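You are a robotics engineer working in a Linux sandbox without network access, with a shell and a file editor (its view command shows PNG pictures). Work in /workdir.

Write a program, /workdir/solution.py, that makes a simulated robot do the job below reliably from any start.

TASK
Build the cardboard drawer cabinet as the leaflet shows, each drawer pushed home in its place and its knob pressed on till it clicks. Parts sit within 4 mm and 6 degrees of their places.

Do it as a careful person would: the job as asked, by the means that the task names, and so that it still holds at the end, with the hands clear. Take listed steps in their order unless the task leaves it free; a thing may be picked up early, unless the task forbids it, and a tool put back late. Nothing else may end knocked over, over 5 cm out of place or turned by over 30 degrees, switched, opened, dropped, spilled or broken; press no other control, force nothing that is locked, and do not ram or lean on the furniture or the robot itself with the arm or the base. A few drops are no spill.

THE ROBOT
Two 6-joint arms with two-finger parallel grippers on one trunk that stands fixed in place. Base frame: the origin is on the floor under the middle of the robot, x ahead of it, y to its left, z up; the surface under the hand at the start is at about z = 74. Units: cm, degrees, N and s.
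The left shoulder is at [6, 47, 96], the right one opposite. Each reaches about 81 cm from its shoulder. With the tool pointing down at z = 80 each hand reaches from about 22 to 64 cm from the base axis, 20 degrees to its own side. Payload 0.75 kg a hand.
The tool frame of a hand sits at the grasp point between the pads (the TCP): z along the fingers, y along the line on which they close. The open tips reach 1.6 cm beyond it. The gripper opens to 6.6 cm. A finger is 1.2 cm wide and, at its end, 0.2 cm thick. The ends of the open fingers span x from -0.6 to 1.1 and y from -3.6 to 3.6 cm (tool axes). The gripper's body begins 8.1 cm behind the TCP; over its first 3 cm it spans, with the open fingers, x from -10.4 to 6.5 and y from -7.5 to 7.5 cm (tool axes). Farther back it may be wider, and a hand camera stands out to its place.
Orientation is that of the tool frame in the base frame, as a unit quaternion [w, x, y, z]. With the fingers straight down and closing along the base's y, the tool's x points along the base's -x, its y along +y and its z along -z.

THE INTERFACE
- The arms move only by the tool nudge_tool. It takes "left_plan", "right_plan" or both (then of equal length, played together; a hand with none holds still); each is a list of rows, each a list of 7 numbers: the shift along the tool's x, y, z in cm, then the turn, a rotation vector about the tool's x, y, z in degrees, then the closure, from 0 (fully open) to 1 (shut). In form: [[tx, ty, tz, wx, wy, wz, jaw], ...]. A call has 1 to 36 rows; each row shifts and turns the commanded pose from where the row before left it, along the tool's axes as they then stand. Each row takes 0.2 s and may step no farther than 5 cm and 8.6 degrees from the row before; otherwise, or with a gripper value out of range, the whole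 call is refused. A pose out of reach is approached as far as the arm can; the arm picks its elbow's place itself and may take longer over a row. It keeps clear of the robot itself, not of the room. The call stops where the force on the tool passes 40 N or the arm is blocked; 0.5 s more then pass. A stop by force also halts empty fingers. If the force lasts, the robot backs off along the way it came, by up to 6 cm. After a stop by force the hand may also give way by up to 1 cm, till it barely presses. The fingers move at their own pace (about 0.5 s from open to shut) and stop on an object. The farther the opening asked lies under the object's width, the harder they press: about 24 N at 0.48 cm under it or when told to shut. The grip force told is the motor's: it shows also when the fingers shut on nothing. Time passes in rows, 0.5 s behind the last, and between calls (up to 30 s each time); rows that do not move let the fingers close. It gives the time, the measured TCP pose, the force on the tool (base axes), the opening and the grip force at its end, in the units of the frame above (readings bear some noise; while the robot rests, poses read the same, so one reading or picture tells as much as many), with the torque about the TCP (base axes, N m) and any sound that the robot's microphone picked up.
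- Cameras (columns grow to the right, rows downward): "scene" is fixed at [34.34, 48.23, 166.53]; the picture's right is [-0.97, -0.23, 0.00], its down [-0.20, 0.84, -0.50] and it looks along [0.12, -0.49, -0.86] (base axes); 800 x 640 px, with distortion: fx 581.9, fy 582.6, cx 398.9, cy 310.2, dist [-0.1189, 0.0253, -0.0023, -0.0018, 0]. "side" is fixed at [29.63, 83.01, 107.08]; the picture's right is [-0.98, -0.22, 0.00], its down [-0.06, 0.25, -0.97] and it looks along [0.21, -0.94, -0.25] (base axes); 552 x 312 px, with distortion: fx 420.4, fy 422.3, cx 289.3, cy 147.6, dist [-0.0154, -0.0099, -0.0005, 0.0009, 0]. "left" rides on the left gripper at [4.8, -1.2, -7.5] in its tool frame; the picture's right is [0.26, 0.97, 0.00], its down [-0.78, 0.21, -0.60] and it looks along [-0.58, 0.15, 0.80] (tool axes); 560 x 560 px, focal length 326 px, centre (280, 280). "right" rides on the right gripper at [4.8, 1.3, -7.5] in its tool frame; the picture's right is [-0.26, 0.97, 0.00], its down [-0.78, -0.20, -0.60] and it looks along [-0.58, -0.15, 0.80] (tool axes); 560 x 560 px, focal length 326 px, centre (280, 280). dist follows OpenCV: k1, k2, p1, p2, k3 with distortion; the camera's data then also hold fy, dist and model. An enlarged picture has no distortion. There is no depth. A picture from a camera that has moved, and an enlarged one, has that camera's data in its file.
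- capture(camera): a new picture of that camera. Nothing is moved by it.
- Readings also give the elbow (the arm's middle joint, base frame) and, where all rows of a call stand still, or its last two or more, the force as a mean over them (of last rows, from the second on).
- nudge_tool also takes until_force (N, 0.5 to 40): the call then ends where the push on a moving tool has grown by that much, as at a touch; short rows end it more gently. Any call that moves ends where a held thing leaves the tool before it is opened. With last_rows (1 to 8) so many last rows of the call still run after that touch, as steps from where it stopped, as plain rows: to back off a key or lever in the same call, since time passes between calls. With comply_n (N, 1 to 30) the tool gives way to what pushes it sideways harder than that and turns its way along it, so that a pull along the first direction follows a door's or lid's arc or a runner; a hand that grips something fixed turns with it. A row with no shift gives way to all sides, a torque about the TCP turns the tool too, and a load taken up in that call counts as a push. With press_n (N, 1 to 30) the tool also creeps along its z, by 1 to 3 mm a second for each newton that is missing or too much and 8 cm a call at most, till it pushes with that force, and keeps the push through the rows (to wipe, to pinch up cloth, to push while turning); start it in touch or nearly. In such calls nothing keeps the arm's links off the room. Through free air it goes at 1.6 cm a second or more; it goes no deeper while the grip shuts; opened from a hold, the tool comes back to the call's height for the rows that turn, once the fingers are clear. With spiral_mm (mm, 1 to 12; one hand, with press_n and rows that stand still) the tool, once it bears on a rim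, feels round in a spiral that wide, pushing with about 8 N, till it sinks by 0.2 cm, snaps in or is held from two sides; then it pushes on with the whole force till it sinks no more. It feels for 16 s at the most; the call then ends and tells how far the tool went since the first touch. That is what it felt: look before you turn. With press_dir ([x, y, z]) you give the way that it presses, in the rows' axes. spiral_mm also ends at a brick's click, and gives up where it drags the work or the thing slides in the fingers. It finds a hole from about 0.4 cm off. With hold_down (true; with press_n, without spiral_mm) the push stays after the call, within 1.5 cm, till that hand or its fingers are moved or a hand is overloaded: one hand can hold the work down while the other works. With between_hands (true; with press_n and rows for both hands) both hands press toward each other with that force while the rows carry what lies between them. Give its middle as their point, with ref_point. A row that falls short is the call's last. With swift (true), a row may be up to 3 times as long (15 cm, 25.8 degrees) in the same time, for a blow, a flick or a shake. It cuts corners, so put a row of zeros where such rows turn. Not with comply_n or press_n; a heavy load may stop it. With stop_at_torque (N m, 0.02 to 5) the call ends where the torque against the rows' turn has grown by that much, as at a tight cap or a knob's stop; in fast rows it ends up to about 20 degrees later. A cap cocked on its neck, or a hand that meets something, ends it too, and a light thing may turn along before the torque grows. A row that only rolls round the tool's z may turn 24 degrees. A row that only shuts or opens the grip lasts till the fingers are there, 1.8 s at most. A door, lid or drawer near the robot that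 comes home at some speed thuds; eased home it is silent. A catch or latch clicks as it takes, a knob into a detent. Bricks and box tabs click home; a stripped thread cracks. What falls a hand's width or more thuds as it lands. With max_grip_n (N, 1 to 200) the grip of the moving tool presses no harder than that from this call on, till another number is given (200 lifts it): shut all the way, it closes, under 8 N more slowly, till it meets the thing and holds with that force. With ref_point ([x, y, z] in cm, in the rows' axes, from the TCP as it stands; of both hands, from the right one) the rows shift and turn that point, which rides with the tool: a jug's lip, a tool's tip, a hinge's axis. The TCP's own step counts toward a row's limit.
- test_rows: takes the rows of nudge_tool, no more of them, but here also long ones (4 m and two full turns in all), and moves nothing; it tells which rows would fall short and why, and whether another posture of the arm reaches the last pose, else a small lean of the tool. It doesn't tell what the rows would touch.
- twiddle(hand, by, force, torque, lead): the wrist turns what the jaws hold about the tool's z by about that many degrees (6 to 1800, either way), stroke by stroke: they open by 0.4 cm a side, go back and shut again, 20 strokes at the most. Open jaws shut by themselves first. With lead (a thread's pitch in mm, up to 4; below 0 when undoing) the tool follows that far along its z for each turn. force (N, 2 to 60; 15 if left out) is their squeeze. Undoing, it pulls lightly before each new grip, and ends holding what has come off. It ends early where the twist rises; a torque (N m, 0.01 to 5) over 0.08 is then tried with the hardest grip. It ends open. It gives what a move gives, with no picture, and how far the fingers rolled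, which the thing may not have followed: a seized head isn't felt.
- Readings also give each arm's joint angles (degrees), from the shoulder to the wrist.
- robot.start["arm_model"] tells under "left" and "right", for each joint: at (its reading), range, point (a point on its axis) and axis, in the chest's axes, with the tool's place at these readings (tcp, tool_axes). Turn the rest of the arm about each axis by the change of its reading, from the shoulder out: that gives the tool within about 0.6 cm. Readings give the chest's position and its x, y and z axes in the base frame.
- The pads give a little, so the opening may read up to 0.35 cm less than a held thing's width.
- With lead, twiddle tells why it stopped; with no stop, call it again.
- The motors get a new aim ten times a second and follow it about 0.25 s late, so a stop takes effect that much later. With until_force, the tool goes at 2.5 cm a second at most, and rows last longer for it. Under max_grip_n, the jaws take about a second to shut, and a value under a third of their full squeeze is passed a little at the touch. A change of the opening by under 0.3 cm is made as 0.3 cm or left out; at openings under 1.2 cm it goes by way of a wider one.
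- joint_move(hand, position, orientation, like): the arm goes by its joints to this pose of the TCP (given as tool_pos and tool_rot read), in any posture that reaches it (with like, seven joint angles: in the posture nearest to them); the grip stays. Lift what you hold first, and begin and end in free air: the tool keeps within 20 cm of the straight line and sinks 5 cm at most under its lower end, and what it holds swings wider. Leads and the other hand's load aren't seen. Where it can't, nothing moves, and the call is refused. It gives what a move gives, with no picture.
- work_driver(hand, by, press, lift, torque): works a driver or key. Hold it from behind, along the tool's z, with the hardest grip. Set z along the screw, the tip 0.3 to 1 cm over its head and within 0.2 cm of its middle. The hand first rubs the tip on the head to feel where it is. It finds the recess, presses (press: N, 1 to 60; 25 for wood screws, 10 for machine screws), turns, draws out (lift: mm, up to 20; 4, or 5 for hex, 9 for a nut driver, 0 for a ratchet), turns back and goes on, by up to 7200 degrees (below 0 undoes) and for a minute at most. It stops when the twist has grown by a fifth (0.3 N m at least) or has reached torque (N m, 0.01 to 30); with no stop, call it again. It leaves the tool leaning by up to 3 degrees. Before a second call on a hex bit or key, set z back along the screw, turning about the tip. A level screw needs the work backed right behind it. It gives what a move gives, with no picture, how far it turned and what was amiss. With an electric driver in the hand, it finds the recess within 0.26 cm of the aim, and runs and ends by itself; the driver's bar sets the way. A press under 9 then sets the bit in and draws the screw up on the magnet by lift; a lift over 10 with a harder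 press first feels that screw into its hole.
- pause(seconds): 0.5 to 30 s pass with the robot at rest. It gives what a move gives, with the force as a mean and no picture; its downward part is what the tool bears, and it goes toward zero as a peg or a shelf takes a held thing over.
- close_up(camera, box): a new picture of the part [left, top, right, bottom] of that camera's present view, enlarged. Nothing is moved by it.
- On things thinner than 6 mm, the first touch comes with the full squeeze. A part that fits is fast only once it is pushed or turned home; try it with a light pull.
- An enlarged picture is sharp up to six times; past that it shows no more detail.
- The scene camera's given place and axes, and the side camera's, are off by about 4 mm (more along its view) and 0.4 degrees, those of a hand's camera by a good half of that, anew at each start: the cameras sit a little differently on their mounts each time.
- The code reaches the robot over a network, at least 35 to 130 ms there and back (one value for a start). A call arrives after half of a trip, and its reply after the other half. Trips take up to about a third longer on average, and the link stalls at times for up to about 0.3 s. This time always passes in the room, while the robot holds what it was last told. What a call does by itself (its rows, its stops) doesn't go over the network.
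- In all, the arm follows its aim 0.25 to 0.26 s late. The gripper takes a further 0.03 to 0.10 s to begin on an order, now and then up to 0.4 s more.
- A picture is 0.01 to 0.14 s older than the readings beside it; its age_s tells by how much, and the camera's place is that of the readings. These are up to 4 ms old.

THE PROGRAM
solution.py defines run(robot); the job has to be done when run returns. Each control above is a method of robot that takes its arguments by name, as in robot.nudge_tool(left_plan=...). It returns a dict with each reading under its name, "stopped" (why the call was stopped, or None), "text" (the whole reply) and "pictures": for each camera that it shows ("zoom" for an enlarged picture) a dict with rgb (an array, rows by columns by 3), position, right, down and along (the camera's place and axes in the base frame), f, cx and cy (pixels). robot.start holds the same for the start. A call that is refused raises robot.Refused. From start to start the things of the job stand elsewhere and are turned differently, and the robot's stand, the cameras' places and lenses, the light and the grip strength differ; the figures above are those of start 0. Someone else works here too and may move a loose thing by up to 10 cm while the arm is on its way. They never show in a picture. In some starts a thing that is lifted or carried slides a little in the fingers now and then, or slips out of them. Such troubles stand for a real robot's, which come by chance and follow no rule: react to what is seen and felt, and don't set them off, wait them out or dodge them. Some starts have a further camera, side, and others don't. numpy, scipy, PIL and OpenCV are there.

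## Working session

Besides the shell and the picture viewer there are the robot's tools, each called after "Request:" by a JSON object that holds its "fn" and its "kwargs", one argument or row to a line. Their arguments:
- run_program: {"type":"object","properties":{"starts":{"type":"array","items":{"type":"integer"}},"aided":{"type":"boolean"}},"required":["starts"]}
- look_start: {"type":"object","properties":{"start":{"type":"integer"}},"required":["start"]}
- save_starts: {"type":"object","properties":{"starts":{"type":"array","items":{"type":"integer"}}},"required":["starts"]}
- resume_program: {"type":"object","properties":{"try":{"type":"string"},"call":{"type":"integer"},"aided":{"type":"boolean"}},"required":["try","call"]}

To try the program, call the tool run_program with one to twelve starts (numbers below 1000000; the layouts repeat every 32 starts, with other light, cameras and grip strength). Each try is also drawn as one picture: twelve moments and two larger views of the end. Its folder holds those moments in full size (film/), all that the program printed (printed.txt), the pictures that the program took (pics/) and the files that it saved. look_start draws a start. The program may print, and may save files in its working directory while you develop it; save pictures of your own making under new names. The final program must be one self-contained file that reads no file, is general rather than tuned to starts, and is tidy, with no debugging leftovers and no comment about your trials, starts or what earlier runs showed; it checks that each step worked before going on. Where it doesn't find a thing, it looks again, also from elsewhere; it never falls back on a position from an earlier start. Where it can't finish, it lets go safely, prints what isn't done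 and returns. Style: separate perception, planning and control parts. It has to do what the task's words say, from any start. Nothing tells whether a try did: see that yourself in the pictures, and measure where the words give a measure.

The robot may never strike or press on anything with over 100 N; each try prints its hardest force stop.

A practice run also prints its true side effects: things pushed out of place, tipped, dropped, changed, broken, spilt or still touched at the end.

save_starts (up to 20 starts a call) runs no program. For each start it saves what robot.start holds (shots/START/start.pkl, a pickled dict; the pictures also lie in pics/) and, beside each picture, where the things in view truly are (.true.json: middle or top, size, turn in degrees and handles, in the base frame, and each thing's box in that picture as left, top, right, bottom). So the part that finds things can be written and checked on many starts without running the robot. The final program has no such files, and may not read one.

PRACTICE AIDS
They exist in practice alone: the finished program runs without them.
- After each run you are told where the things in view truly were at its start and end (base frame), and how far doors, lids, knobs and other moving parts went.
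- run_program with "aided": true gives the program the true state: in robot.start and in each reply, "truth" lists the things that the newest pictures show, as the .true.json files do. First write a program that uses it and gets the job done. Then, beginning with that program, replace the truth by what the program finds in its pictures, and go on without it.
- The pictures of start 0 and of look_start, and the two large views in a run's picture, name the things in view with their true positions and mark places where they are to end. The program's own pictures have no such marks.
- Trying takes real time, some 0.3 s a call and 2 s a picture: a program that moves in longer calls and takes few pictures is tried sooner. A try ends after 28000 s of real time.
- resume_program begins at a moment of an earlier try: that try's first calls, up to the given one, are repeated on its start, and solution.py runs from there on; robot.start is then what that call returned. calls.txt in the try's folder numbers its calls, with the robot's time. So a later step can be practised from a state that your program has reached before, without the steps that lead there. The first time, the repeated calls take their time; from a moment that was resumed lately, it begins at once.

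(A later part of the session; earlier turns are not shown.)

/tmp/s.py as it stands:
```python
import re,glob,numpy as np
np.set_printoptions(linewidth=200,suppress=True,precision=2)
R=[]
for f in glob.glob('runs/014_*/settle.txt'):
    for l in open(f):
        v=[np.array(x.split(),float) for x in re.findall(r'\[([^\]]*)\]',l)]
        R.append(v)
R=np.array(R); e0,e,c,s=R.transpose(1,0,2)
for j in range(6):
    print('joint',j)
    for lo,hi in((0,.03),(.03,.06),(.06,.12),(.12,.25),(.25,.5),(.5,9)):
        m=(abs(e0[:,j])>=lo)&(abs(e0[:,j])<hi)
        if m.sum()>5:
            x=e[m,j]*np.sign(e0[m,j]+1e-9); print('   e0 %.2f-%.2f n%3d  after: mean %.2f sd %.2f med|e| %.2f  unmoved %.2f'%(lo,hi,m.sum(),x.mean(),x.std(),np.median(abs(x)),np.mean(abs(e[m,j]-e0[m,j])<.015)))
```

```bash
cd /workdir; cat src/b_parts.py
```

```text
from a_geometry import *  # dev

# =============================================================================
# The kit and the robot's hands: shapes, grasps and the leaflet's steps
# The cabinet's axes: x to the right as seen from its front, y to its back, z up.
# =============================================================================

WOOD, CARD, DRAWER_CARD = (208, 184, 146), (146, 114, 76), (192, 165, 124)
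WHITE, ORANGE, TEAL, DARK = (213, 214, 216), (190, 140, 98), (90, 126, 113), (38, 38, 40)
FRONTS = {"blue": (46, 93, 187), "green": (57, 139, 75), "red": (182, 53, 48), "yellow": (232, 191, 44), "white": WHITE}

TABLE_TOP, TRAY_TOP = 74.0, 74.6
FULL_OPENING, EMPTY, FINGERTIP = 6.6, 0.1, np.array([0.3, 0.0, 1.57])
LOWER_FLOOR, UPPER_FLOOR, WALL_HEIGHT = 2.0, 8.2, 5.6
LOWER_WALLS, UPPER_WALLS = (-9.6, 0.0, 9.6), (-9.6, -3.2, 3.2, 9.6)
RAIL_SPAN, BACK_LINE, DECK_SHIFT, RACK_PITCH = (-4.535, 3.63), 4.48, -0.74, 3.9
PEG_LENGTH, KNOB_LENGTH = 0.72, 1.9
GENTLY = 4.0
HALF_TURNS = [np.eye(4), turn(X, 180), turn(Y, 180), turn(Z, 180)]


def finger_tips(opening):
    """The tapered ends of both fingers."""
    solids = []
    for s in (-1, 1):
        y = opening / 2 + 0.05
        tip = [(-0.17, s * y, 1.57), (0.82, s * y, 1.57), (0.82, s * (y + 0.08), 1.57), (-0.17, s * (y + 0.08), 1.57)]
        root = [(-2.05, s * (y + 0.5), -3.86), (1.9, s * (y + 0.5), -3.86), (2.03, s * (y + 2.08), -3.86), (-2.05, s * (y + 2.08), -3.86)]
        solids.append(loft([tip, root], DARK))
    return solids


@functools.lru_cache(maxsize=200)
def hand_shape(opening):
    """A hand without its own small camera."""
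    roots = [box((-2.6, 2.9), (s * (opening / 2 + 0.45), s * (opening / 2 + 2.7)), (-8.1, -3.8), DARK) for s in (-1, 1)]
    body = [box((-2.8, 2.8), (-7.5, 7.5), (-11, -8.1), DARK), box((-3, 3), (-3, 3), (-23, -11), DARK), box((-10.8, -3), (-2.4, 2.4), (-14.5, -9), DARK)]
    return Shape(finger_tips(opening) + roots + body)


CAMERA_SHAPE = Shape([box((2.8, 6.6), (-2.5, 2.5), (-9.8, -6.9), DARK)])
LINK_SHAPE = Shape([box((-3.4, 3.4), (-3.4, 3.4), (-3, 33), DARK)])


@functools.lru_cache(maxsize=200)
def hand_balls(side, opening):
    """Balls (x, y, z, radius) that enclose a hand; those far from the tips carry a safety margin."""
    balls = []
    for z in (1.45, 1.1, 0.7, 0.2, -0.4, -1.1, -1.9, -2.8, -3.8, -5.0, -6.3, -7.5):
        back = min(1.57 - z, 6.2)
        inner, radius = opening / 2 + 0.06 * back, 0.11 + 0.155 * back
        low, high = -0.4 - 0.34 * back + radius, 0.9 + 0.2 * back + 0.9 * (z < -4) - radius
        balls += [(x, s * (inner + radius), z, radius) for x in np.linspace(low, high, 4 if z > 0 else 3) for s in (-1, 1)]
    body = [(x, y, -9.55, 1.75) for x in (-1.3, 1.3) for y in np.linspace(-6.1, 6.1, 6)]
    body += [(0, 0, -13, 3.0), (0, 0, -16.5, 3.4), (0, 0, -20, 4.0), (-5, 0, -13, 1.8)]
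    body += [(x, y, z, 1.8) for x, z in ((-7.1, -11.9), (-9.2, -11.0)) for y in (-1, 1)]
    across = 1.25 if side == "right" else -1.25
    body += [(5.3, across, -8.2, 1.3), (3.6, across, -9, 1.0)]
    return np.vstack([balls, np.array(body) + [0, 0, 0, 0.6]])


@dataclass(eq=False)
class Grasp:
    """The tool's pose in a part's axes, the width between the fingers, their opening before, and how poor a choice it is."""

    pose: np.ndarray
    width: float
    opening: float
    cost: float
    squeeze: float = 200.0


def pinches(tip, closing, approach, tilts, width, cost=0.0, gap=0.9, rise=0.0, squeeze=200.0, by_corner=False):
    """Grasps with the fingertips at a point and the hand swung about the closing line.
    Tilted tips are lifted off a floor by rise, or have their lower corner at the point."""
    grasps = []
    for tilt, way in itertools.product(tilts, (1, -1)):
        point = np.array(tip) - approach * rise * abs(math.sin(tilt * DEG))
        T = frame(point, rotation(closing * tilt * DEG) @ approach, way * closing)
        T = T @ pose(-FINGERTIP - by_corner * np.clip(1.3 * T[:3, 0] @ approach, -0.45, 0.45) * X)
        grasps.append(Grasp(T, width, min(width + 2 * gap, FULL_OPENING), cost + (tilt / 60) ** 2, squeeze))
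    return grasps


class Model:
    """A thing to look for: its shape, the sides that can point up when it rests, and the moves after which it looks much the same."""

    def __init__(self, name, solids, ups, lookalikes=()):
        self.name, self.shape = name, Shape(solids)
        self.rests = [self.resting(unit(up)) for up in ups]
        self.stable_rests = [rest for rest in self.rests if np.ptp(apply(rest, self.shape.vertices)[:, :2], axis=0).min() > 1.0]
        self.lookalikes = [pose(self.shape.middle) @ move @ pose(-self.shape.middle) for move in lookalikes]
        points = np.concatenate([np.linspace(a, b, 2 + int(np.linalg.norm(b - a))) for a, b in self.shape.ends])
        self.points = points[np.unique(np.round(points / 0.9), axis=0, return_index=True)[1]]

    def resting(self, up):
        """The pose in which it rests over the origin of a level top."""
        T = inverse(frame(self.shape.middle, up, Y if abs(up[1]) < 0.8 else np.cross(up, X)))
        return shift(z=-apply(T, self.shape.vertices)[:, 2].min()) @ T


class Rack(Model):
    """Panels as they stand in their holders; each slot is a kind with its pose."""

    def __init__(self, slots, lookalikes=()):
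        super().__init__("rack", [solid.placed(T) for kind, T in slots for solid in kind.shape.solids], [Z], lookalikes)
        self.slots = slots


class Kind(Model):
    """A sort of part, with its grasps, the turns that leave it the same, and the side that tells it from its look-alikes."""

    def __init__(self, name, solids, grasps, ups, lookalikes=(), telling=Z, symmetries=(np.eye(4),)):
        super().__init__(name, solids, ups, lookalikes)
        self.telling, self.symmetries = telling, list(symmetries)
        self.grasps = [replace(g, pose=S @ g.pose) for g in grasps if self.leaves_room(g) for S in self.symmetries]
        distinct = np.unique([np.round(g.pose, 2).ravel() + 0.0 for g in self.grasps], axis=0, return_index=True)[1]
        self.grasps = [self.grasps[i] for i in sorted(distinct)]
        self.grasp_poses = np.array([g.pose for g in self.grasps])
        self.grasp_costs = np.array([g.cost for g in self.grasps])
        twins = [np.abs((inverse(S) @ self.grasp_poses)[:, None] - self.grasp_poses).sum((2, 3)).argmin(1) for S in self.symmetries]
        self.twins = {grasp: [(S, self.grasps[twin[i]]) for S, twin in zip(self.symmetries, twins)] for i, grasp in enumerate(self.grasps)}

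    def leaves_room(self, grasp):
        balls = hand_balls("right", grasp.opening)
        return np.all(self.shape.clearance(apply(grasp.pose, balls[:, :3])) > balls[:, 3] - 0.05)


def rail(inner, outward, base, height, axis, span):
    """A strip beside a slot, chamfered toward it; a height below 0 hangs down."""
    top, outer = base + height, inner + 0.41 * outward
    outline = [(inner, base), (outer, base), (outer, top), (outer - 0.17 * outward, top), (inner, top - math.copysign(0.38, height))]
    return prism(outline, axis, span, WOOD)


def slots(middles, base, height, axis=1, span=RAIL_SPAN):
    return [rail(middle + 0.335 * s, s, base, height, axis, span) for middle in middles for s in (-1, 1)]


def wall_slots(middles, floor):
    return slots(middles, floor, 1.1) + [rail(-5.045, -1, floor, 0.84, 0, (x - 0.3, x + 0.3)) for x in middles]


def plinth_kind():
    solids = [box((-10.6, 10.6), (-5.655, 5.655), (0.3, LOWER_FLOOR), WOOD), *wall_slots(LOWER_WALLS, LOWER_FLOOR)]
    solids.append(rail(BACK_LINE + 0.335, 1, LOWER_FLOOR, 1.41, 0, (-10, 10)))
    for s in (-1, 1):
        solids.append(rail(BACK_LINE - 0.335, -1, LOWER_FLOOR, 1.41, 0, (1.3 * s, 8.28 * s)))
        solids.append(rail(10 * s, s, LOWER_FLOOR, 1.1, 1, (BACK_LINE - 0.3, BACK_LINE + 0.3)))
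    return Kind("plinth", solids, pinches((0, 0.1, LOWER_FLOOR + 0.08), X, -Z, range(-40, 41, 10), 1.49, rise=0.7), [Z], [turn(Z, 180)])


def panel_kind(name, length, height, places):
    """A wall or the back: x across its thickness, y along it."""
    grasps = []
    for y in places:
        grasps += pinches((0, y, height / 2 - 1.9), X, -Z, range(-60, 61, 15), 0.6, 0.25 * y)
    grasps += pinches((0, length / 2 - 2.2, 0), X, -Y, (-30, 0, 30), 0.6, 1.0)
    if height < FULL_OPENING - 0.6:
        grasps += [g for y in (0, 2.4) for g in pinches((-0.18, y, 0), Z, -X, (-15, 0, 15), height, 2 + 0.3 * y, rise=0.5, squeeze=GENTLY)]
    solids = [fluted(box((-0.3, 0.3), (-length / 2, length / 2), (-height / 2, height / 2), CARD), 2)]
    return Kind(name, solids, grasps, [Z, X], symmetries=HALF_TURNS)


def deck_kind():
    solids = [fluted(box((-10.5, 10.5), (DECK_SHIFT - 4.8, DECK_SHIFT + 4.8), (0, 0.6), CARD), 1), *wall_slots(UPPER_WALLS, 0.6), *slots(LOWER_WALLS, 0, -0.7)]
    grasps = []
    for x in UPPER_WALLS:
        grasps += pinches((x, DECK_SHIFT, 0.68), X, -Z, range(-45, 46, 15), 1.49, 0.5 * abs(x) - 1.6, rise=0.7)
    for x in LOWER_WALLS:
        grasps += pinches((x, DECK_SHIFT, -0.08), X, Z, (-20, 0, 20), 1.49, 1 + 0.3 * abs(x), rise=0.7)
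    for s in (-1, 1):
        grasps += [g for x in (-6.4, 6.4) for g in pinches((x, DECK_SHIFT + 2.8 * s, 0.3), Z, -s * Y, (-30, 0, 30), 0.6, 2.0)]
    return Kind("deck", solids, grasps, [Z, -Z], [turn(Z, 180)])


def roof_kind():
    solids = [fluted(box((-10.6, 10.6), (-5.66, 5.66), (0, 0.6), CARD, ends=WHITE), 1), box((-4.14, 4.14), (-0.67, 0.67), (1.6, 2.65), ORANGE)]
    solids += [box((2.53 * s, 3.46 * s), (-0.53, 0.53), (0.6, 1.6), ORANGE) for s in (-1, 1)]
    solids += slots(UPPER_WALLS, 0, -0.7) + slots([BACK_LINE], 0, -0.7, 0, (-10, 10))
    grasps = pinches((0, 0, 1.45), Y, -Z, range(-60, 61, 10), 1.34)
    for s in (-1, 1):
        grasps += pinches((3.2 * s, -0.5, -0.08), X, Z, (-20, 0, 20), 1.49, 2.0, rise=0.7)
        grasps += pinches((6.4 * s, -3.6, 0.3), Z, Y, (-30, 0, 30), 0.6, 2.5)
    return Kind("roof", solids, grasps, [Z, (0, 0.35, -1), (0, -0.35, -1)], [turn(Z, 180)], -Z)


def drawer_kind(colour, width):
    """A drawer's origin is at the foot of its peg."""
    half, body = width / 2, width / 2 - 0.47
    rear = [(body, 8.1), (body - 0.3, 8.4), (0.3 - body, 8.4), (-body, 8.1)]
    solids = [box((-half, half), (0, 0.34), (-2.58, 2.58), FRONTS[colour]), prism([(-body, 0.34), (body, 0.34), *rear], 2, (-2.6, -2.35), DRAWER_CARD)]
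    solids += [box((s * body, s * (body - 0.25)), (0.34, 8.1), (-2.35, 1.8), DRAWER_CARD) for s in (-1, 1)]
    solids += [prism(rear, 2, (-2.6, 1.8), DRAWER_CARD), lathe([(0.24, 0), (0.24, 0.58), (0.16, PEG_LENGTH)], ORANGE, 10).placed(turn(X, 90))]
    grasps = []
    for roll in range(-60, 91, 30):
        grasps += pinches((0, -0.1, 0), rotation(Y * roll * DEG) @ X, Y, (-40, -30, -15, 0, 15, 30, 40), 0.48, abs(roll) / 150, gap=0.7, by_corner=True)
    grasps += [g for x in (0, -0.3 * width, 0.3 * width) for g in pinches((x, 0.17, 0.9), Y, -Z, (-30, 0, 30), 0.34, 2.0, gap=0.7)]
    grasps += pinches((0, 8.25, 0.2), Y, -Z, (-30, 0, 30), 0.3, 2.0, gap=0.7)
    for s in (-1, 1):
        grasps += pinches((s * (body - 0.125), 4.2, 0.2), X, -Z, range(-45, 46, 15), 0.25, 1.5, gap=0.7)
        grasps += pinches((s * (body - 1.6), 4.2, -0.4), Z, -s * X, range(-45, 46, 15), 4.4, 4.0, squeeze=GENTLY)
    if width < FULL_OPENING - 0.6:
        for tip, approach in (((0, 4.2, -0.6), Z), ((0, 4.2, -0.2), -Z), ((0, 6.2, -0.4), -Y)):
            grasps += pinches(tip, X, approach, range(-45, 46, 15), 2 * body, 4.0, squeeze=GENTLY)
    lookalikes = [turn(Y, angle) for angle in ((90, 180, 270) if width < FULL_OPENING else (180,))]
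    return Kind(colour + " drawer", solids, grasps, [-Y, Z, (0, -0.1, -1), (1, -0.06, 0), (-1, -0.06, 0)], lookalikes)


def knob_kind():
    """A knob's origin is at the mouth of its hole."""
    solids = [lathe([(0.625, 0), (0.625, 0.93)], ORANGE, 16), lathe([(0.88, 0.93), (0.88, 1.65), (0.8, 1.82), (0.625, KNOB_LENGTH)], ORANGE, 16)]
    grasps = []
    for tilt in range(0, 136, 15):
        approach = rotation(X * tilt * DEG) @ -Z
        grasps += pinches(1.3 * Z + 0.55 * approach, X, approach, [0], 1.72, (tilt / 60) ** 2, gap=0.7)
    for tilt in (90, 135, 180):
        approach = rotation(X * tilt * DEG) @ -Z
        grasps += pinches(0.3 * Z + 0.4 * approach, X, approach, [0], 1.22, 2.0, gap=0.7)
    grasps += pinches(KNOB_LENGTH / 2 * Z + 0.3 * X, Z, X, [0], KNOB_LENGTH, 3.0, gap=0.7)
    return Kind("knob", solids, grasps, [Z, -Z, Y], [turn(X, 180)], X, [turn(Z, a) for a in range(0, 360, 30)])


PLINTH, DECK, ROOF, KNOB = plinth_kind(), deck_kind(), roof_kind(), knob_kind()
WALL, BACK = panel_kind("wall", 9.0, WALL_HEIGHT, (0, 1.7, 3.3)), panel_kind("back", 19.8, 11.8, (0, 2.5, 5))
DRAWERS = {colour: drawer_kind(colour, 8.7 if colour in ("blue", "green") else 5.5) for colour in FRONTS}
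RACKED = [(WALL, shift(RACK_PITCH * n, 0, WALL_HEIGHT / 2)) for n in range(-3, 4)] + [(BACK, shift(0, 10, 5.9) @ turn(Z, 90))]
RACK = Rack(RACKED, [shift(RACK_PITCH), shift(-RACK_PITCH)])


@dataclass(eq=False)
class Place:
    """Where a part belongs, in the axes of the part that it sits on (the host; None for the plinth).
    Each entry is a way in, as shifts from that pose: where it begins, where to look, the last point in free air, and where the hand lets go."""

    name: str
    kind: Kind
    pose: np.ndarray
    entries: list
    host: "Place" = None

    @property
    def host_pose(self):
        """The host's pose on the plinth."""
        return np.eye(4) if self.host is None else self.host.host_pose @ self.host.pose

    def sweep(self):
        """Points (the host's axes) that the part passes in free air on its way in."""
        shifts = np.concatenate([np.linspace(a, b, 4) for a, b in itertools.pairwise(self.entries[0][:3])])
        return (apply(self.pose, self.kind.points) + shifts[:, None]).reshape(-1, 3)


def leaflet():
    """The places in the order of the leaflet's steps."""
    def walls(level, xs, floor, host):
        entry = [(0, -2.5, 7.0), (0, -0.6, 2.8), (0, -0.08, 1.6), (0, -0.08, 0)]
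        return [Place(f"{level} wall {n + 1}", WALL, shift(x, -0.42, floor + WALL_HEIGHT / 2), [entry], host) for n, x in enumerate(xs)]

    def drawer(colour, x, floor, host):
        entries = [[(0, -11.5, 2.5), (0, -10.4, 0.5), (0, -9.5, 0.4), (0, -short, 0.03)] for short in (2.8, 3.9)]
        return Place(colour + " drawer", DRAWERS[colour], shift(x, RAIL_SPAN[0] - 0.34, floor + 2.6), entries, host)

    back = Place("back", BACK, shift(0, BACK_LINE, LOWER_FLOOR + 5.9) @ turn(Z, 90), [[(0, 0, 5.5), (0, 0, 3.0), (0, 0, 1.8), (0, 0, 0)]])
    deck = Place("deck", DECK, shift(z=UPPER_FLOOR - 0.6), [[(0, -3.0, 5.0), (0, -0.7, 2.3), (0, -0.03, 1.1), (0, -0.03, 0)]])
    roof = Place("roof", ROOF, shift(z=UPPER_FLOOR + WALL_HEIGHT), [[(0, 0, 4.5), (0, 0, 2.3), (0, 0, 1.1), (0, -0.05, 0)]])
    drawers = [drawer(colour, x, LOWER_FLOOR, None) for colour, x in (("blue", -4.8), ("green", 4.8))]
    drawers += [drawer(colour, x, 0.6, deck) for colour, x in (("red", -6.4), ("yellow", 0), ("white", 6.4))]
    entry = [(0, -5.0, 1.0), (0, -2.4, 0), (0, -PEG_LENGTH - 0.35, 0), (0, 0, 0)]
    knobs = [Place(colour + " knob", KNOB, turn(X, 90), [entry], host) for colour, host in zip(FRONTS, drawers)]
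    return [back, *walls("lower", LOWER_WALLS, LOWER_FLOOR, None), deck, *walls("upper", UPPER_WALLS, 0.6, deck), roof, *drawers, *knobs]


LEAFLET = leaflet()
TOWS = [g for x in LOWER_WALLS for g in pinches((x, -0.4, LOWER_FLOOR + 0.08), X, -Z, range(-50, 51, 10), 1.49, rise=0.7)]
PUSHES = pinches((0, 0, 0), X, Y, range(-60, 61, 10), 2.8, gap=0, rise=0.55)
KNOB_PUSHES = pinches((0, -KNOB_LENGTH, 0), X, Y, range(-50, 51, 10), 0.0, gap=0, by_corner=True)
APRONS = [Shape([box((-11, 11), (-depth, -5), (0, 0.1), DARK)]) for depth in (26, 18)]
HOLDING_SPOTS = np.array([(x, y, 0.6) for x in (-8.8, -6.4, -3.2, 0, 3.2, 6.4, 8.8) for y in (-3.6, 2.8)])
```

```bash
cd /workdir; grep -c "would meet" runs/03[3-6]_*/moves.txt; grep -n "would meet" runs/036_*/moves.txt | cut -c1-400 | head -20; cat dev/hooks.py
```

```text
runs/033_start6/moves.txt:0
runs/034_start10/moves.txt:0
runs/034_start11/moves.txt:0
runs/034_start13/moves.txt:0
runs/034_start18/moves.txt:0
runs/034_start21/moves.txt:0
runs/034_start23/moves.txt:0
runs/034_start24/moves.txt:0
runs/034_start25/moves.txt:0
runs/034_start26/moves.txt:0
runs/034_start27/moves.txt:0
runs/034_start31/moves.txt:0
runs/034_start9/moves.txt:0
runs/036_start10/moves.txt:0
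runs/036_start24/moves.txt:0
runs/036_start25/moves.txt:0
runs/036_start27/moves.txt:0
runs/036_start31/moves.txt:0
runs/036_start44/moves.txt:0
runs/036_start47/moves.txt:0
runs/036_start48/moves.txt:0
runs/036_start49/moves.txt:0
runs/036_start52/moves.txt:0
runs/036_start67/moves.txt:0
runs/036_start9/moves.txt:0
"""development only: logging, overlays, checkpoints"""
import sys,pickle,time,os,traceback,builtins
sys.path.insert(0,'/workdir/src'); sys.path.insert(0,'/workdir/dev')
import numpy as np, cv2
np.set_printoptions(linewidth=200,suppress=True,precision=2)
LOG=None
class Done(Exception): pass
S={'n':0,'truth':None,'t':0,'calls':0}
def log(*a):
    print(*a,file=LOG or sys.stdout,flush=True)
def overlay(M,view,items,name,scale=1.3):
    im=np.clip(view.rgb*view.gains,0,255)[:,:,::-1]; im=(255*(im/255.)**.7).astype(np.uint8)
    scale=scale if view.size[0]<700 else 1
    im=cv2.resize(im,None,fx=scale,fy=scale,interpolation=cv2.INTER_CUBIC)
    for k,(o,col) in enumerate(items):
        for p in (o+.5)*scale-.5: cv2.circle(im,(int(p[0]*16),int(p[1]*16)),12,col,-1,cv2.LINE_AA,4)
    cv2.imwrite(name,im,[cv2.IMWRITE_JPEG_QUALITY,88])
def registry(M,robot):
    R={'robot':robot}
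    for k in [M.PLINTH,M.DECK,M.ROOF,M.KNOB,M.WALL,M.BACK,*M.DRAWERS.values()]:
        R[k.name]=k; R[k.name+'/shape']=k.shape
    for p in M.LEAFLET: R['place/'+p.name]=p
    return R
def save(M,robot,obj,name):
    ids={id(v):k for k,v in registry(M,robot).items()}
    class P(pickle.Pickler):
        def persistent_id(s,o): return ids.get(id(o))
        def reducer_override(s,o):
            if isinstance(o,M.View):
                d=dict(o.__dict__); d['levels']=[]; d.pop('pic',None); d.pop('items',None)
                if not S.get('images'): d['rgb']=None
                return object.__new__,(M.View,),d
            return NotImplemented
    with open(name,'wb') as f: P(f).dump(obj)
def load(M,robot,name):
    R=registry(M,robot)
    class U(pickle.Unpickler):
        def persistent_load(s,k): return R[k]
        def find_class(s,mod,name):
            if (mod.startswith('built') and mod!='builtins') or os.path.exists('/workdir/src/%s.py'%mod):
                o=M
                for p in name.split('.'): o=getattr(o,p)
                return o
            return super().find_class(mod,name)
    with open(name,'rb') as f: return U(f).load()
def describe(route):
    if route is None: return 'NONE'
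    def g(s):
        T=s.hand.arm.kinematics.tool(s.angles[1]); return '%s w%.2f tilt%d c%.1f%s'%(s.hand.side[0],s.grasp.width,np.degrees(np.arccos(-T[2,2])),s.cost,'F' if s.angles[1,4]<0 else '')
    return ' | '.join(st.action+' '+','.join(g(s) for s in st.strokes)+(str(st.strokes[0].part[:3,3].round()) if st.action in('hand over','put down') else '') for st in route)
def truth_report(M):
    tr=S['truth'] or []; pl=[t for t in tr if 'plinth' in t['name']]
    if not pl: return
    B=M.flat_pose(*pl[0]['centre'][:2],74,pl[0]['yaw']); out=[]
    for t in tr:
        p=M.apply(M.inverse(B),t['centre'])
        if t is not pl[0] and abs(p[0])<11.5 and abs(p[1])<9: out.append('%s%s y%.0f t%.0f'%(t['name'].replace('cabinet ','').replace(' drawer','').split()[-1],p.round(1),(t['yaw']-pl[0]['yaw']+90)%180-90,t['tilt']))
    log('  TRUTH plinth',pl[0]['centre'],pl[0]['yaw'],'; '.join(out))
def install(M,robot):
    global LOG
    LOG=open('log.txt','a'); os.makedirs('o',exist_ok=True); S['truth']=robot.start.get('truth'); S['t0']=time.time()
    shoot,sight,accept,send,settle=M.Eyes.shoot,M.Eyes.sight,M.Eyes.accept,M.Arm.send,M.Arm.settle
    for nm in ('capture','close_up','nudge_tool','pause','twiddle','test_rows','joint_move'):
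        def wrap(f):
            def g(**k):
                if time.time()-S['t0']>S.get('limit',1e9) or os.path.exists('/workdir/dev/STOP') or os.path.exists('STOP'): raise Done
                r=f(**k); S['calls']+=1; S['reply']=r; S['t']=r.get('time_s',S['t'])
                if r.get('pictures'): S['truth']=r.get('truth'); S['pic']=list(r['pictures'].values())[0]
                return r
            return g
        setattr(robot,nm,wrap(getattr(robot,nm)))
    def shoot2(self,camera,*a,**k):
        v=shoot(self,camera,*a,**k)
        if v is not None: S['n']+=1; v.n=S['n']; v.items=[]; v.pic=S['pic']; v.call=S['calls']
        return v
    def sight2(self,view,thing,*a,**k):
        T0,sl=self.world.belief.relative(self.world.cameras[view.camera],thing); D=self.world.belief.doubt(sl)
        t=time.time(); s=sight(self,view,thing,*a,**k); d=M.step_between(T0@M.pose(thing.shape.middle),s.fit.pose@M.pose(thing.shape.middle))
        name=thing.place.name if thing.place else thing.kind.name
        if s.in_view or not thing.loose: log('   #%d %s %s%s%s s%.2f n%d c%.2f'%(view.n,view.camera,name,'(held)' if isinstance(thing.parent,M.Hand) else '',' wide' if a and a[0] is not None else '',s.fit.support,s.fit.count,s.colour),'ok' if s.found else 'NO' if s.in_view else '--',d[:3],(d[3:]/M.DEG).round(1))
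        if s.in_view and S.get('overlay'):
            bl=M.in_the_way(thing.shape,T0,self.blockers(view,thing))
            view.items.append((M.outline_of(view,thing.shape,s.fit.pose,bl,count=1000,spacing=4).pixels,(255,0,255) if s.found else (0,0,255)))
            overlay(M,view,view.items,'o/%03d.jpg'%view.n)
            if S.get('keep'): pickle.dump(dict(pic=view.pic,camera=view.camera,gains=view.gains,pose=view.pose,solids=[x.__dict__ for x in thing.shape.solids],T=T0,D=D,bl=[([x.__dict__ for x in b.solids],T) for b,T in bl],name=name),open('o/%03d_%s.pkl'%(view.n,name.replace(' ','_')),'wb'))
        return s
    def accept2(self,*a,**k):
        s=accept(self,*a,**k)
        if s>25: log('      surprise %.0f'%s)
        return s
    def send2(self,poses,**k):
        q0=self.q; send(self,poses,**k); r=S['reply']; S['t']=r['time_s']; self.command=self.kinematics.nearest(self.aim,self.q)
        if S.get('q') is not None: print(S['calls'],self.side,'err0',(q0-S['q'])/M.DEG,'err',(self.q-S['q'])/M.DEG,'cmd',(self.command-S['q'])/M.DEG,'sense',self.sense.round(),file=open('settle.txt','a'))
        print(S['calls'],self.side,'n',len(poses),'q',(self.q/M.DEG).round(1),'dq',((self.q-q0)/M.DEG).round(1),'lead',((self.command-self.q)/M.DEG).round(1),'at',self.read[:3,3].round(1),'F',r[self.side+'_ft_force'],file=open('moves.txt','a'))
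        extra=[l for l in r['text'].split('\n') if l and not l.startswith(('time_s','left_','right_','left joints','right joints','chest','stops so far','stopped in'))]
        if r['stopped'] or extra: log('   t=%.0f'%r['time_s'],self.side,'STOP' if r['stopped'] else '',r['stopped'] or '',' | '.join(extra)[:300])
        return r
    def settle2(self,q,within,W,*a,**k):
        S['q']=q; c=S['calls']; m0=np.linalg.norm(W@self.kinematics.jacobian(q)@(q-self.q)); m=settle(self,q,within,W,*a,**k)
        S['q']=None; log('    settle %.2f -> %.2f in %d'%(m0,m,S['calls']-c)); return m
    M.Eyes.shoot,M.Eyes.sight,M.Eyes.accept,M.Arm.send,M.Arm.settle=shoot2,sight2,accept2,send2,settle2
    def trace(cls,name,after=None,indent=' '):
        f=getattr(cls,name,None)
        if f is None: return
        def g(self,*a,**k):
            log('%s%s'%(indent,name),*[x.name if hasattr(x,'name') else x.side if hasattr(x,'side') else x.kind.name if hasattr(x,'kind') else '' for x in a],'t=%.0f call=%d real=%.0f'%(S['t'],S['calls'],time.time()-S['t0']))
            r=f(self,*a,**k)
            if after: after(self,r,*a)
            return r
        setattr(cls,name,g)
    for n in ('pick','tow','hand_over','put_down','fit','tell_direction','push_home','straighten','set_aside','clear_way'): trace(M.Skills,n)
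    trace(M.Skills,'post_watcher',lambda s,r,*a:log('    watcher',r,s.world.cameras[r[0]].pose[:3,3].round()),'  ')
    for n in ('hunt','visit','calibrate','find_cabinet','find_rack'): trace(M.Scout,n)
    trace(M.Skills,'close_on',lambda s,r,h,t,g:log('    shut %.2f of %.2f off'%(h.arm.opening,g.width),(t.local@g.pose)[:3,3]),'  ')
    trace(M.Skills,'inspect',lambda s,r,t,*a:log('    built at',t.local[:3,3]),'  ')
    measure=M.Eyes.measure
    def measure2(self,views,thing,leeway):
        S['m']=S.get('m',0)+1
        if views: save(M,robot,(self,views,thing,leeway),'m/%03d_%s_%d.pkl'%(views[0].n,thing.kind.name.replace(' ','_'),S['m']))
        return measure(self,views,thing,leeway)
    M.Eyes.measure=measure2; os.makedirs('m',exist_ok=True)
    route=M.Planner.route
    def route2(self,*a,**k):
        t=time.time(); r=route(self,*a,**k); log('  route',describe(r),'%.1fs'%(time.time()-t)); return r
    M.Planner.route=route2
    adopt=M.Eyes.adopt
    def adopt2(self,kind,T,cov,margin,views):
        log('  found',kind.name,M.apply(T,kind.shape.middle).round(1),'margin %.0f'%margin); return adopt(self,kind,T,cov,margin,views)
    M.Eyes.adopt=adopt2
    init=M.Setback.__init__
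    def init2(self,*a): log('!! SETBACK',*a,'t=%.0f call=%d'%(S['t'],S['calls'])); init(self,*a)
    M.Setback.__init__=init2
    attempt=M.Job.attempt
    def attempt2(self,name,action):
        short=name.replace('fit the ','').replace(' the ',' ')
        if short in S.get('stop',()) or self.tries[name]>S['patience']: raise Done
        log('==',short,'t=%.0f call=%d real=%.0f'%(S['t'],S['calls'],time.time()-S['t0']))
        save(M,robot,(self,S['calls'],S['n']),'ck_%s_%d.pkl'%(short.replace(' ','_'),S['calls']))
        try: return attempt(self,name,action)
        finally:
            truth_report(M); log('  BELIEF',' '.join('%s%s'%(t.place.name.replace(' drawer',''),M.offset_of(t)) for t in self.world.built() if not t.firm))
    M.Job.attempt=attempt2
    bear=M.Arm.bear
    def bear2(self,q,tq):
        bear(self,q,tq); r=S['reply']; log('    bear',self.side,'lead',(tq/M.STIFFNESS/M.DEG).round(1),'moved',M.apply(self.read,M.FINGERTIP)-M.apply(self.kinematics.tool(q),M.FINGERTIP),'turned',(M.step_between(self.kinematics.tool(q),self.read)[3:]/M.DEG).round(1),'F',r[self.side+'_ft_force']); return r
    M.Arm.bear=bear2
    advance=M.Skills.advance
    def advance2(self,ins,*p):
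        S['adv',ins.place.name]=S.get(('adv',ins.place.name),0)+1
        if S['adv',ins.place.name]>S['advances']: raise Done
        log('   advance from',(M.inverse(ins.host.pose)@ins.thing.pose-ins.stroke.part)@np.append(ins.front,1),'call=%d'%S['calls']); advance(self,ins,*p)
        log('   advanced to',(M.inverse(ins.host.pose)@ins.thing.pose-ins.stroke.part)@np.append(ins.front,1),'turn',(M.step_between(ins.stroke.part,M.inverse(ins.host.pose)@ins.thing.pose)[3:]/M.DEG).round(1),'short %.2f'%ins.short_of(ins.release),'asked',p[0])
    M.Skills.advance=advance2
    return S
def run(M,robot,resume=None,stop=(),keep=False,then=None,patience=6,advances=16,limit=1e9):
    S['limit']=limit; install(M,robot); S['patience']=patience; S['advances']=advances; S['stop']=stop; S['keep']=keep
    try:
        if resume:
            job,S['calls'],S['n']=load(M,robot,resume)
            if not hasattr(job.link,'arms'): job.link.arms={s:h.arm for s,h in job.world.hands.items()}
            job.link.read_at=-10; upgrade(M,job)
            if then: return then(job)
            job.work(); job.wind_up()
        else: M.run(robot)
    except Done: pass
    except Exception: log(traceback.format_exc()); print(traceback.format_exc()[-600:])
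    log('END t=%.0f calls=%d real=%.0f'%(S['t'],S['calls'],time.time()-S['t0']))

def upgrade(M,job):
    import collections
    w=job.world
    job.__dict__.setdefault('touch_ups',collections.Counter()); w.__dict__.setdefault('phantoms',[])
    w.last_seen={k:(v if np.ndim(v)==2 else M.pose(v)) for k,v in w.last_seen.items()}
    for h in w.hands.values(): h.__dict__.setdefault('barred',[]); h.__dict__.setdefault('secure',True)
    for t in w.belief.members:
        if isinstance(t,M.Thing): t.__dict__.setdefault('slot',None); t.__dict__.setdefault('fumbles',0); t.__dict__.setdefault('give',0.0)
    return job
```

```bash
cd /workdir; cat src/f_kinematics.py; cat dev/t42.py; cat dev/t23.py
```

```text
from b_parts import *  # dev

# =============================================================================
# The arms' kinematics
# Joint angles (radians) count alike for both arms: waist, shoulder, elbow,
# forearm roll, wrist pitch, wrist roll.
# =============================================================================

UPPER_ARM, UPPER_BEND, FOREARM, HAND_LENGTH = 30.594, 11.31 * DEG, 30.0, 19.95
JOINT_LOW = np.array([-120, -95, 24, -168, -100, -170]) * DEG
JOINT_HIGH = np.array([120, 68, 170, 168, 110, 170]) * DEG
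TOOL_IN_WRIST = np.array([[0, 0, 1], [0, 1, 0], [-1, 0, 0.0]])


def about(axis, angles):
    """Rotation matrices about the x (0), y (1) or z (2) axis."""
    c, s = np.cos(angles), np.sin(angles)
    i, j = (axis + 1) % 3, (axis + 2) % 3
    R = np.zeros((*np.shape(angles), 3, 3))
    R[..., axis, axis], R[..., i, i], R[..., j, j], R[..., i, j], R[..., j, i] = 1, c, c, -s, s
    return R


class Kinematics:
    def __init__(self, side, start):
        self.shoulder = np.array(start["chest position"]) + start["arm_model"][side]["point"][1]
        self.signs = np.array([-1, 1, 1, -1, 1, -1]) if side == "left" else np.ones(6)

    def from_reading(self, angles):
        return np.delete(angles, 2) * self.signs * DEG

    def chain(self, q):
        """The tool's pose, and a point on each joint's axis with that axis."""
        q = np.asarray(q, float)
        waist = about(2, q[..., 0])
        lean = q[..., 1] + UPPER_BEND
        elbow = self.shoulder + UPPER_ARM * (waist[..., 0] * np.sin(lean)[..., None] + Z * np.cos(lean)[..., None])
        fore = waist @ about(1, q[..., 1] + q[..., 2] - math.pi / 2)
        wrist = elbow + FOREARM * fore[..., 0]
        rolled = fore @ about(0, q[..., 3])
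        pitched = rolled @ about(1, q[..., 4])
        T = np.zeros((*q.shape[:-1], 4, 4))
        T[..., :3, :3], T[..., :3, 3], T[..., 3, 3] = pitched @ about(0, q[..., 5]) @ TOOL_IN_WRIST, wrist + HAND_LENGTH * pitched[..., 0], 1
        base = np.broadcast_to(self.shoulder, elbow.shape)
        points = np.stack([base, base, elbow, wrist, wrist, wrist], axis=-2)
        axes = np.stack([waist[..., 2], waist[..., 1], waist[..., 1], fore[..., 0], rolled[..., 1], pitched[..., 0]], axis=-2)
        return T, points, axes

    def tool(self, q):
        return self.chain(q)[0]

    def stretch(self, q):
        """How far the wrist is from the waist's axis."""
        return np.linalg.norm((self.chain(q)[1][..., 3, :] - self.shoulder)[..., :2], axis=-1)

    def jacobian(self, q):
        """How each joint steps the tool along the tool's own axes."""
        T, points, axes = self.chain(q)
        return np.vstack([(np.cross(axes, T[:3, 3] - points) @ T[:3, :3]).T, (axes @ T[:3, :3]).T])

    def solve(self, T, flipped=False):
        """Joint angles for tool poses, with the wrist bent down or (flipped) up; nan out of reach."""
        wrist = T[..., :3, 3] - HAND_LENGTH * T[..., :3, 2] - self.shoulder
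        out, span = np.hypot(wrist[..., 0], wrist[..., 1]), np.linalg.norm(wrist, axis=-1)
        with np.errstate(invalid="ignore"):
            bend = np.arccos((span**2 - UPPER_ARM**2 - FOREARM**2) / (2 * UPPER_ARM * FOREARM))
        lean = np.arctan2(out, wrist[..., 2]) - np.arctan2(FOREARM * np.sin(bend), UPPER_ARM + FOREARM * np.cos(bend))
        waist = np.arctan2(wrist[..., 1], wrist[..., 0])
        fore = about(2, waist) @ about(1, lean + bend - math.pi / 2)
        W = np.swapaxes(fore, -1, -2) @ T[..., :3, :3] @ TOOL_IN_WRIST.T
        s = np.where(flipped, -1.0, 1.0)
        roll, spin = np.arctan2(s * W[..., 1, 0], -s * W[..., 2, 0]), np.arctan2(s * W[..., 0, 1], s * W[..., 0, 2])
        return np.stack([waist, lean - UPPER_BEND, bend + UPPER_BEND, roll, s * np.arccos(W[..., 0, 0].clip(-1, 1)), spin], axis=-1)

    def nearest(self, T, like):
        """The solution for one pose that lies nearest to the given angles."""
        both = np.array([self.solve(T), self.solve(T, True)])
        both = like + (both - like + math.pi) % (2 * math.pi) - math.pi
        return both[np.argmin(np.nan_to_num(np.abs(both - like).sum(1), nan=99))]

    def refine(self, q, T, elbow):
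        """The angles near the coarsely read q that agree best with the read tool pose and elbow."""
        tool, points, axes = self.chain(q)
        swing = np.cross(axes, points[2] - points).T * [1, 1, 0, 0, 0, 0]
        weights = np.array([1, 1, 1, 8, 8, 8, 0.2, 0.2, 0.2])
        J = np.vstack([self.jacobian(q), swing]) * weights[:, None]
        miss = np.concatenate([step_between(tool, T), elbow - points[2]]) * weights
        return q + np.linalg.solve(J.T @ J + 16 * np.eye(6), J.T @ miss)

    def bodies(self, q, opening):
        """The shapes of the arm, each with its pose; the hand comes first."""
        T, points, axes = self.chain(q)
        links = [(LINK_SHAPE, frame(a, b - a, axes[1])) for a, b in (points[1:3], points[2:4])]
        return [(hand_shape(round(opening, 1)), T), *links, (CAMERA_SHAPE, T)]
from t23 import *
cases=[('034_start9','green',0),('034_start13','white',0),('034_start26','green',0),('032_start2','white',0),('032_start7','green',0),('032_start30','white',0),('034_start21','blue',0),('034_start21','red',0),('034_start21','yellow',0),('034_start18','white',0),('034_start23','green',0)]
for run,col,i in cases:
    job=ck(run,col+'_knob',i); w=job.world; pl=job.planner
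    place=next(p for p in M.LEAFLET if p.name==col+' knob'); thing=job.part_for(place)
    route=pl.route_to_place(thing,place); stroke=route[-1].strokes[0]
    stroke.hand.arm.q=stroke.angles[3]-stroke.hand.parent.offsets; stroke.hand.arm.opening=1.65
    hand=pl.other(stroke.hand); roof=w.part_at('roof'); t=time.time()
    pt=(w.host_of(place).pose@place.pose)[:3,3]
    hand.arm.q=pl.parking(hand)-hand.parent.offsets; o=pl.holding(hand,roof,pt); t=time.time()-t
    T=hand.arm.kinematics.tool(o.angles[1])
    print(run,col,'line',M.apply(M.inverse(roof.pose),pt)[0].round(1),'spot',M.apply(o.grasp.pose,M.FINGERTIP).round(1),'tilt %.0f cost %.1f'%(np.degrees(np.arccos(-T[2,2])),o.cost),'q',(o.angles[1]/M.DEG).round(),'clear %.1f'%M.Room(stroke.hand.bodies(),None).clearance(M.arm_balls(hand,o.angles[:2],0.0)).min(),'%.1fs'%t,'path',pl.path(hand,o.angles[0],0.0) is not None, 'lead',(hand.arm.torques_for(-22*M.Z,o.angles[1],M.FINGERTIP)/M.STIFFNESS/M.DEG).round(1))
import sys,glob,time,math
sys.path.insert(0,'/workdir/dev'); sys.path.insert(0,'/workdir/src')
import l_job as M, numpy as np, hooks, cv2
class R: pass
def ck(run,pat,i=0):
    fs=sorted(glob.glob('/workdir/runs/%s/ck_%s*.pkl'%(run,pat)),key=lambda s:int(s.split('_')[-1][:-4]))
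    return hooks.upgrade(M,hooks.load(M,R(),fs[i])[0])
if __name__=='__main__':
  for run,pat in [a.split(':') for a in sys.argv[1:]]:
    job=ck(run,pat); w=job.world; P=w.plinth
    S=M.sites(w); d=[]
    for T in S:
        if len(d)<40 and not any(a<2.5 and b<12 for a,b in (M.gap_between(T,o) for o in d)): d.append(T)
    print(run,'at',P.pose[:2,3],round(M.heading(P.pose[:3,0])),'cost %.0f'%M.rehearse(w,P.pose,200),len(S),len(d))
    for T in d[:9]:
        r=job.planner.route_to_rest(P,T,most=1)
        print('   ',T[:2,3],round(M.heading(T[:3,0])),'%.0f'%M.rehearse(w,T,200),hooks.describe(r))
    im=np.repeat((w.table.bare*200).astype(np.uint8)[...,None],3,2)
    for t in w.things: im[w.table.footprint(t.shape,t.pose),2]=255; im[w.table.footprint(t.shape,t.pose),1]=0
    cv2.imwrite('v/tab_%s.png'%run,cv2.resize(im[::-1,::-1],None,fx=2,fy=2,interpolation=0))
```

```bash
cd /workdir; grep -n -B1 -A1 "would meet" runs/036_*/log.txt | cut -c1-460 | head -50; for f in runs/03[0-6]_*/log.txt; do n=$(grep -c "would meet" $f); [ $n -gt 0 ] && echo $f $n; done
```

```text
runs/036_start25/log.txt-2791-   advanced to [-1.55 -5.53 -0.64  0.  ] turn [-0.6  4.7 -0.3] short 5.60 asked [ 0.   -2.36  0.  ]
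runs/036_start25/log.txt:2792:   t=1342 right   right hand out of reach, approached as far as the arm can: row 1 (row 1: the arm would meet the robot's body; short by 1.7 cm and 1.0 degrees)
runs/036_start25/log.txt-2793-   #510 left plinth s0.61 n352 c0.77 ok [-0.01 -0.09 -0.01] [-0.1  0.  -0.1]
--
runs/036_start25/log.txt-2918-    bear right lead [-3.4 -0.2 -0.3 -1.7  0.2 -0. ] moved [ 0.79 -0.31  0.38] turned [-0.1  0.5  0.2] F [-3.0, 0.7, -4.6]
runs/036_start25/log.txt:2919:   t=1411 right   right hand out of reach, approached as far as the arm can: row 2 (row 2: the arm would meet the other arm; short by 0.3 cm and 0.0 degrees)
runs/036_start25/log.txt-2920-    bear right lead [-4.1 -0.2 -0.4 -2.1  0.2 -0. ] moved [ 0.8  -0.31  0.4 ] turned [-0.1  0.5  0.3] F [-3.1, 0.8, -5.1]
runs/036_start25/log.txt:2921:   t=1412 right   right hand out of reach, approached as far as the arm can: row 1 (row 1: the arm would meet the other arm; short by 1.4 cm and 1.0 degrees)
runs/036_start25/log.txt-2922-    bear right lead [-4.9 -0.2 -0.5 -2.5  0.3 -0. ] moved [ 0.81 -0.3   0.42] turned [-0.1  0.5  0.3] F [-3.2, 0.9, -4.9]
runs/036_start25/log.txt:2923:   t=1413 right   right hand out of reach, approached as far as the arm can: row 1 (row 1: the arm would meet the other arm; short by 1.7 cm and 1.0 degrees)
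runs/036_start25/log.txt-2924-    bear right lead [-5.6 -0.3 -0.6 -2.8  0.3 -0. ] moved [ 0.81 -0.3   0.43] turned [-0.1  0.5  0.3] F [-3.0, 0.6, -5.8]
--
runs/036_start25/log.txt-3025-    bear left lead [ 0.   1.2  1.  -0.   0.5 -0. ] moved [-0.02  0.02 -0.05] turned [-0. -0. -0.] F [-0.1, 0.3, 12.8]
runs/036_start25/log.txt:3026:   t=1438 left   left hand out of reach, approached as far as the arm can: row 3 (row 3: the arm would meet the other arm; short by 0.5 cm and 1.0 degrees)
runs/036_start25/log.txt-3027-    bear left lead [-0.   3.   2.5 -0.   1.2 -0. ] moved [-0.03  0.13 -0.11] turned [0.2 0.  0. ] F [4.6, -6.0, 29.0]
runs/036_start25/log.txt:3028:   t=1438 right   right hand out of reach, approached as far as the arm can: row 1 (row 1: the arm would meet the other arm; short by 0.6 cm and 1.0 degrees)
runs/036_start25/log.txt-3029-    bear right lead [-1.1 -0.  -0.1 -0.5  0.1 -0. ] moved [-0.    0.01  0.  ] turned [ 0.1 -0.   0.1] F [-0.2, 6.3, -2.6]
runs/036_start25/log.txt:3030:   t=1439 right   right hand out of reach, approached as far as the arm can: row 1 (row 1: the arm would meet the other arm; short by 0.7 cm and 1.0 degrees)
runs/036_start25/log.txt-3031-    bear right lead [-1.9 -0.1 -0.2 -0.9  0.1 -0. ] moved [-0.    0.01  0.01] turned [ 0.1 -0.   0.1] F [-0.6, 5.8, -2.8]
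runs/036_start25/log.txt:3032:   t=1440 right   right hand out of reach, approached as far as the arm can: row 1 (row 1: the arm would meet the other arm; short by 1.0 cm and 1.0 degrees)
runs/036_start25/log.txt-3033-    bear right lead [-2.7 -0.1 -0.3 -1.3  0.2 -0. ] moved [-0.    0.01  0.02] turned [ 0.1 -0.   0.1] F [-1.8, 5.5, -3.0]
runs/036_start25/log.txt:3034:   t=1441 right   right hand out of reach, approached as far as the arm can: row 1 (row 1: the arm would meet the other arm; short by 1.3 cm and 1.0 degrees)
runs/036_start25/log.txt-3035-    bear right lead [-3.4 -0.1 -0.3 -1.6  0.2 -0. ] moved [-0.    0.01  0.02] turned [ 0.1 -0.1  0.1] F [0.0, 5.0, -3.9]
runs/036_start25/log.txt:3036:   t=1442 right   right hand out of reach, approached as far as the arm can: row 1 (row 1: the arm would meet the other arm; short by 1.5 cm and 1.0 degrees)
runs/036_start25/log.txt-3037-    bear right lead [-4.2 -0.2 -0.4 -2.   0.3 -0. ] moved [-0.    0.01  0.03] turned [ 0.1 -0.1  0.1] F [-1.0, 5.9, -4.0]
runs/036_start25/log.txt:3038:   t=1442 right   right hand out of reach, approached as far as the arm can: row 1 (row 1: the arm would meet the other arm; short by 1.8 cm and 1.0 degrees)
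runs/036_start25/log.txt-3039-    bear right lead [-4.9 -0.2 -0.5 -2.4  0.3 -0. ] moved [-0.    0.01  0.03] turned [ 0.1 -0.1  0.1] F [0.4, 5.8, -3.4]
runs/036_start25/log.txt:3040:   t=1443 right   right hand out of reach, approached as far as the arm can: row 1 (row 1: the arm would meet the other arm; short by 2.1 cm and 2.0 degrees)
runs/036_start25/log.txt-3041-    bear right lead [-5.7 -0.2 -0.6 -2.7  0.4 -0. ] moved [-0.    0.01  0.04] turned [ 0.1 -0.1  0.1] F [-1.1, 5.1, -3.7]
--
runs/036_start47/log.txt-2701-    bear right lead [-2.  -0.1 -0.2 -1.1  0.1  0. ] moved [ 0.23 -0.04  0.19] turned [-0.   0.2  0.4] F [-5.1, 2.0, -4.9]
runs/036_start47/log.txt:2702:   t=1302 right   right hand out of reach, approached as far as the arm can: row 3 (row 3: the arm would meet the other arm; short by 0.3 cm and 0.0 degrees) | heard: snap
runs/036_start47/log.txt-2703-    bear right lead [-2.9 -0.1 -0.2 -1.5  0.1  0. ] moved [ 0.34 -0.06  0.28] turned [-0.   0.4 -0.1] F [-6.1, -0.6, -5.1]
--
runs/036_start48/log.txt-2462-   t=1308 right   right hand out of reach, approached as far as the arm can: row 23 (row 23: the arm can't take that pose from this posture; short by 1.1 cm and 1.0 degrees)
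runs/036_start48/log.txt:2463:   t=1313 right   right hand out of reach, approached as far as the arm can: row 15 (row 15: the arm would meet the other arm; short by 3.8 cm and 5.0 degrees)
runs/036_start48/log.txt-2464-  post_watcher  knob  t=1318 call=996 real=3248
runs/031_start5/log.txt 51
runs/034_start9/log.txt 2
runs/036_start25/log.txt 12
runs/036_start47/log.txt 1
runs/036_start48/log.txt 1
```

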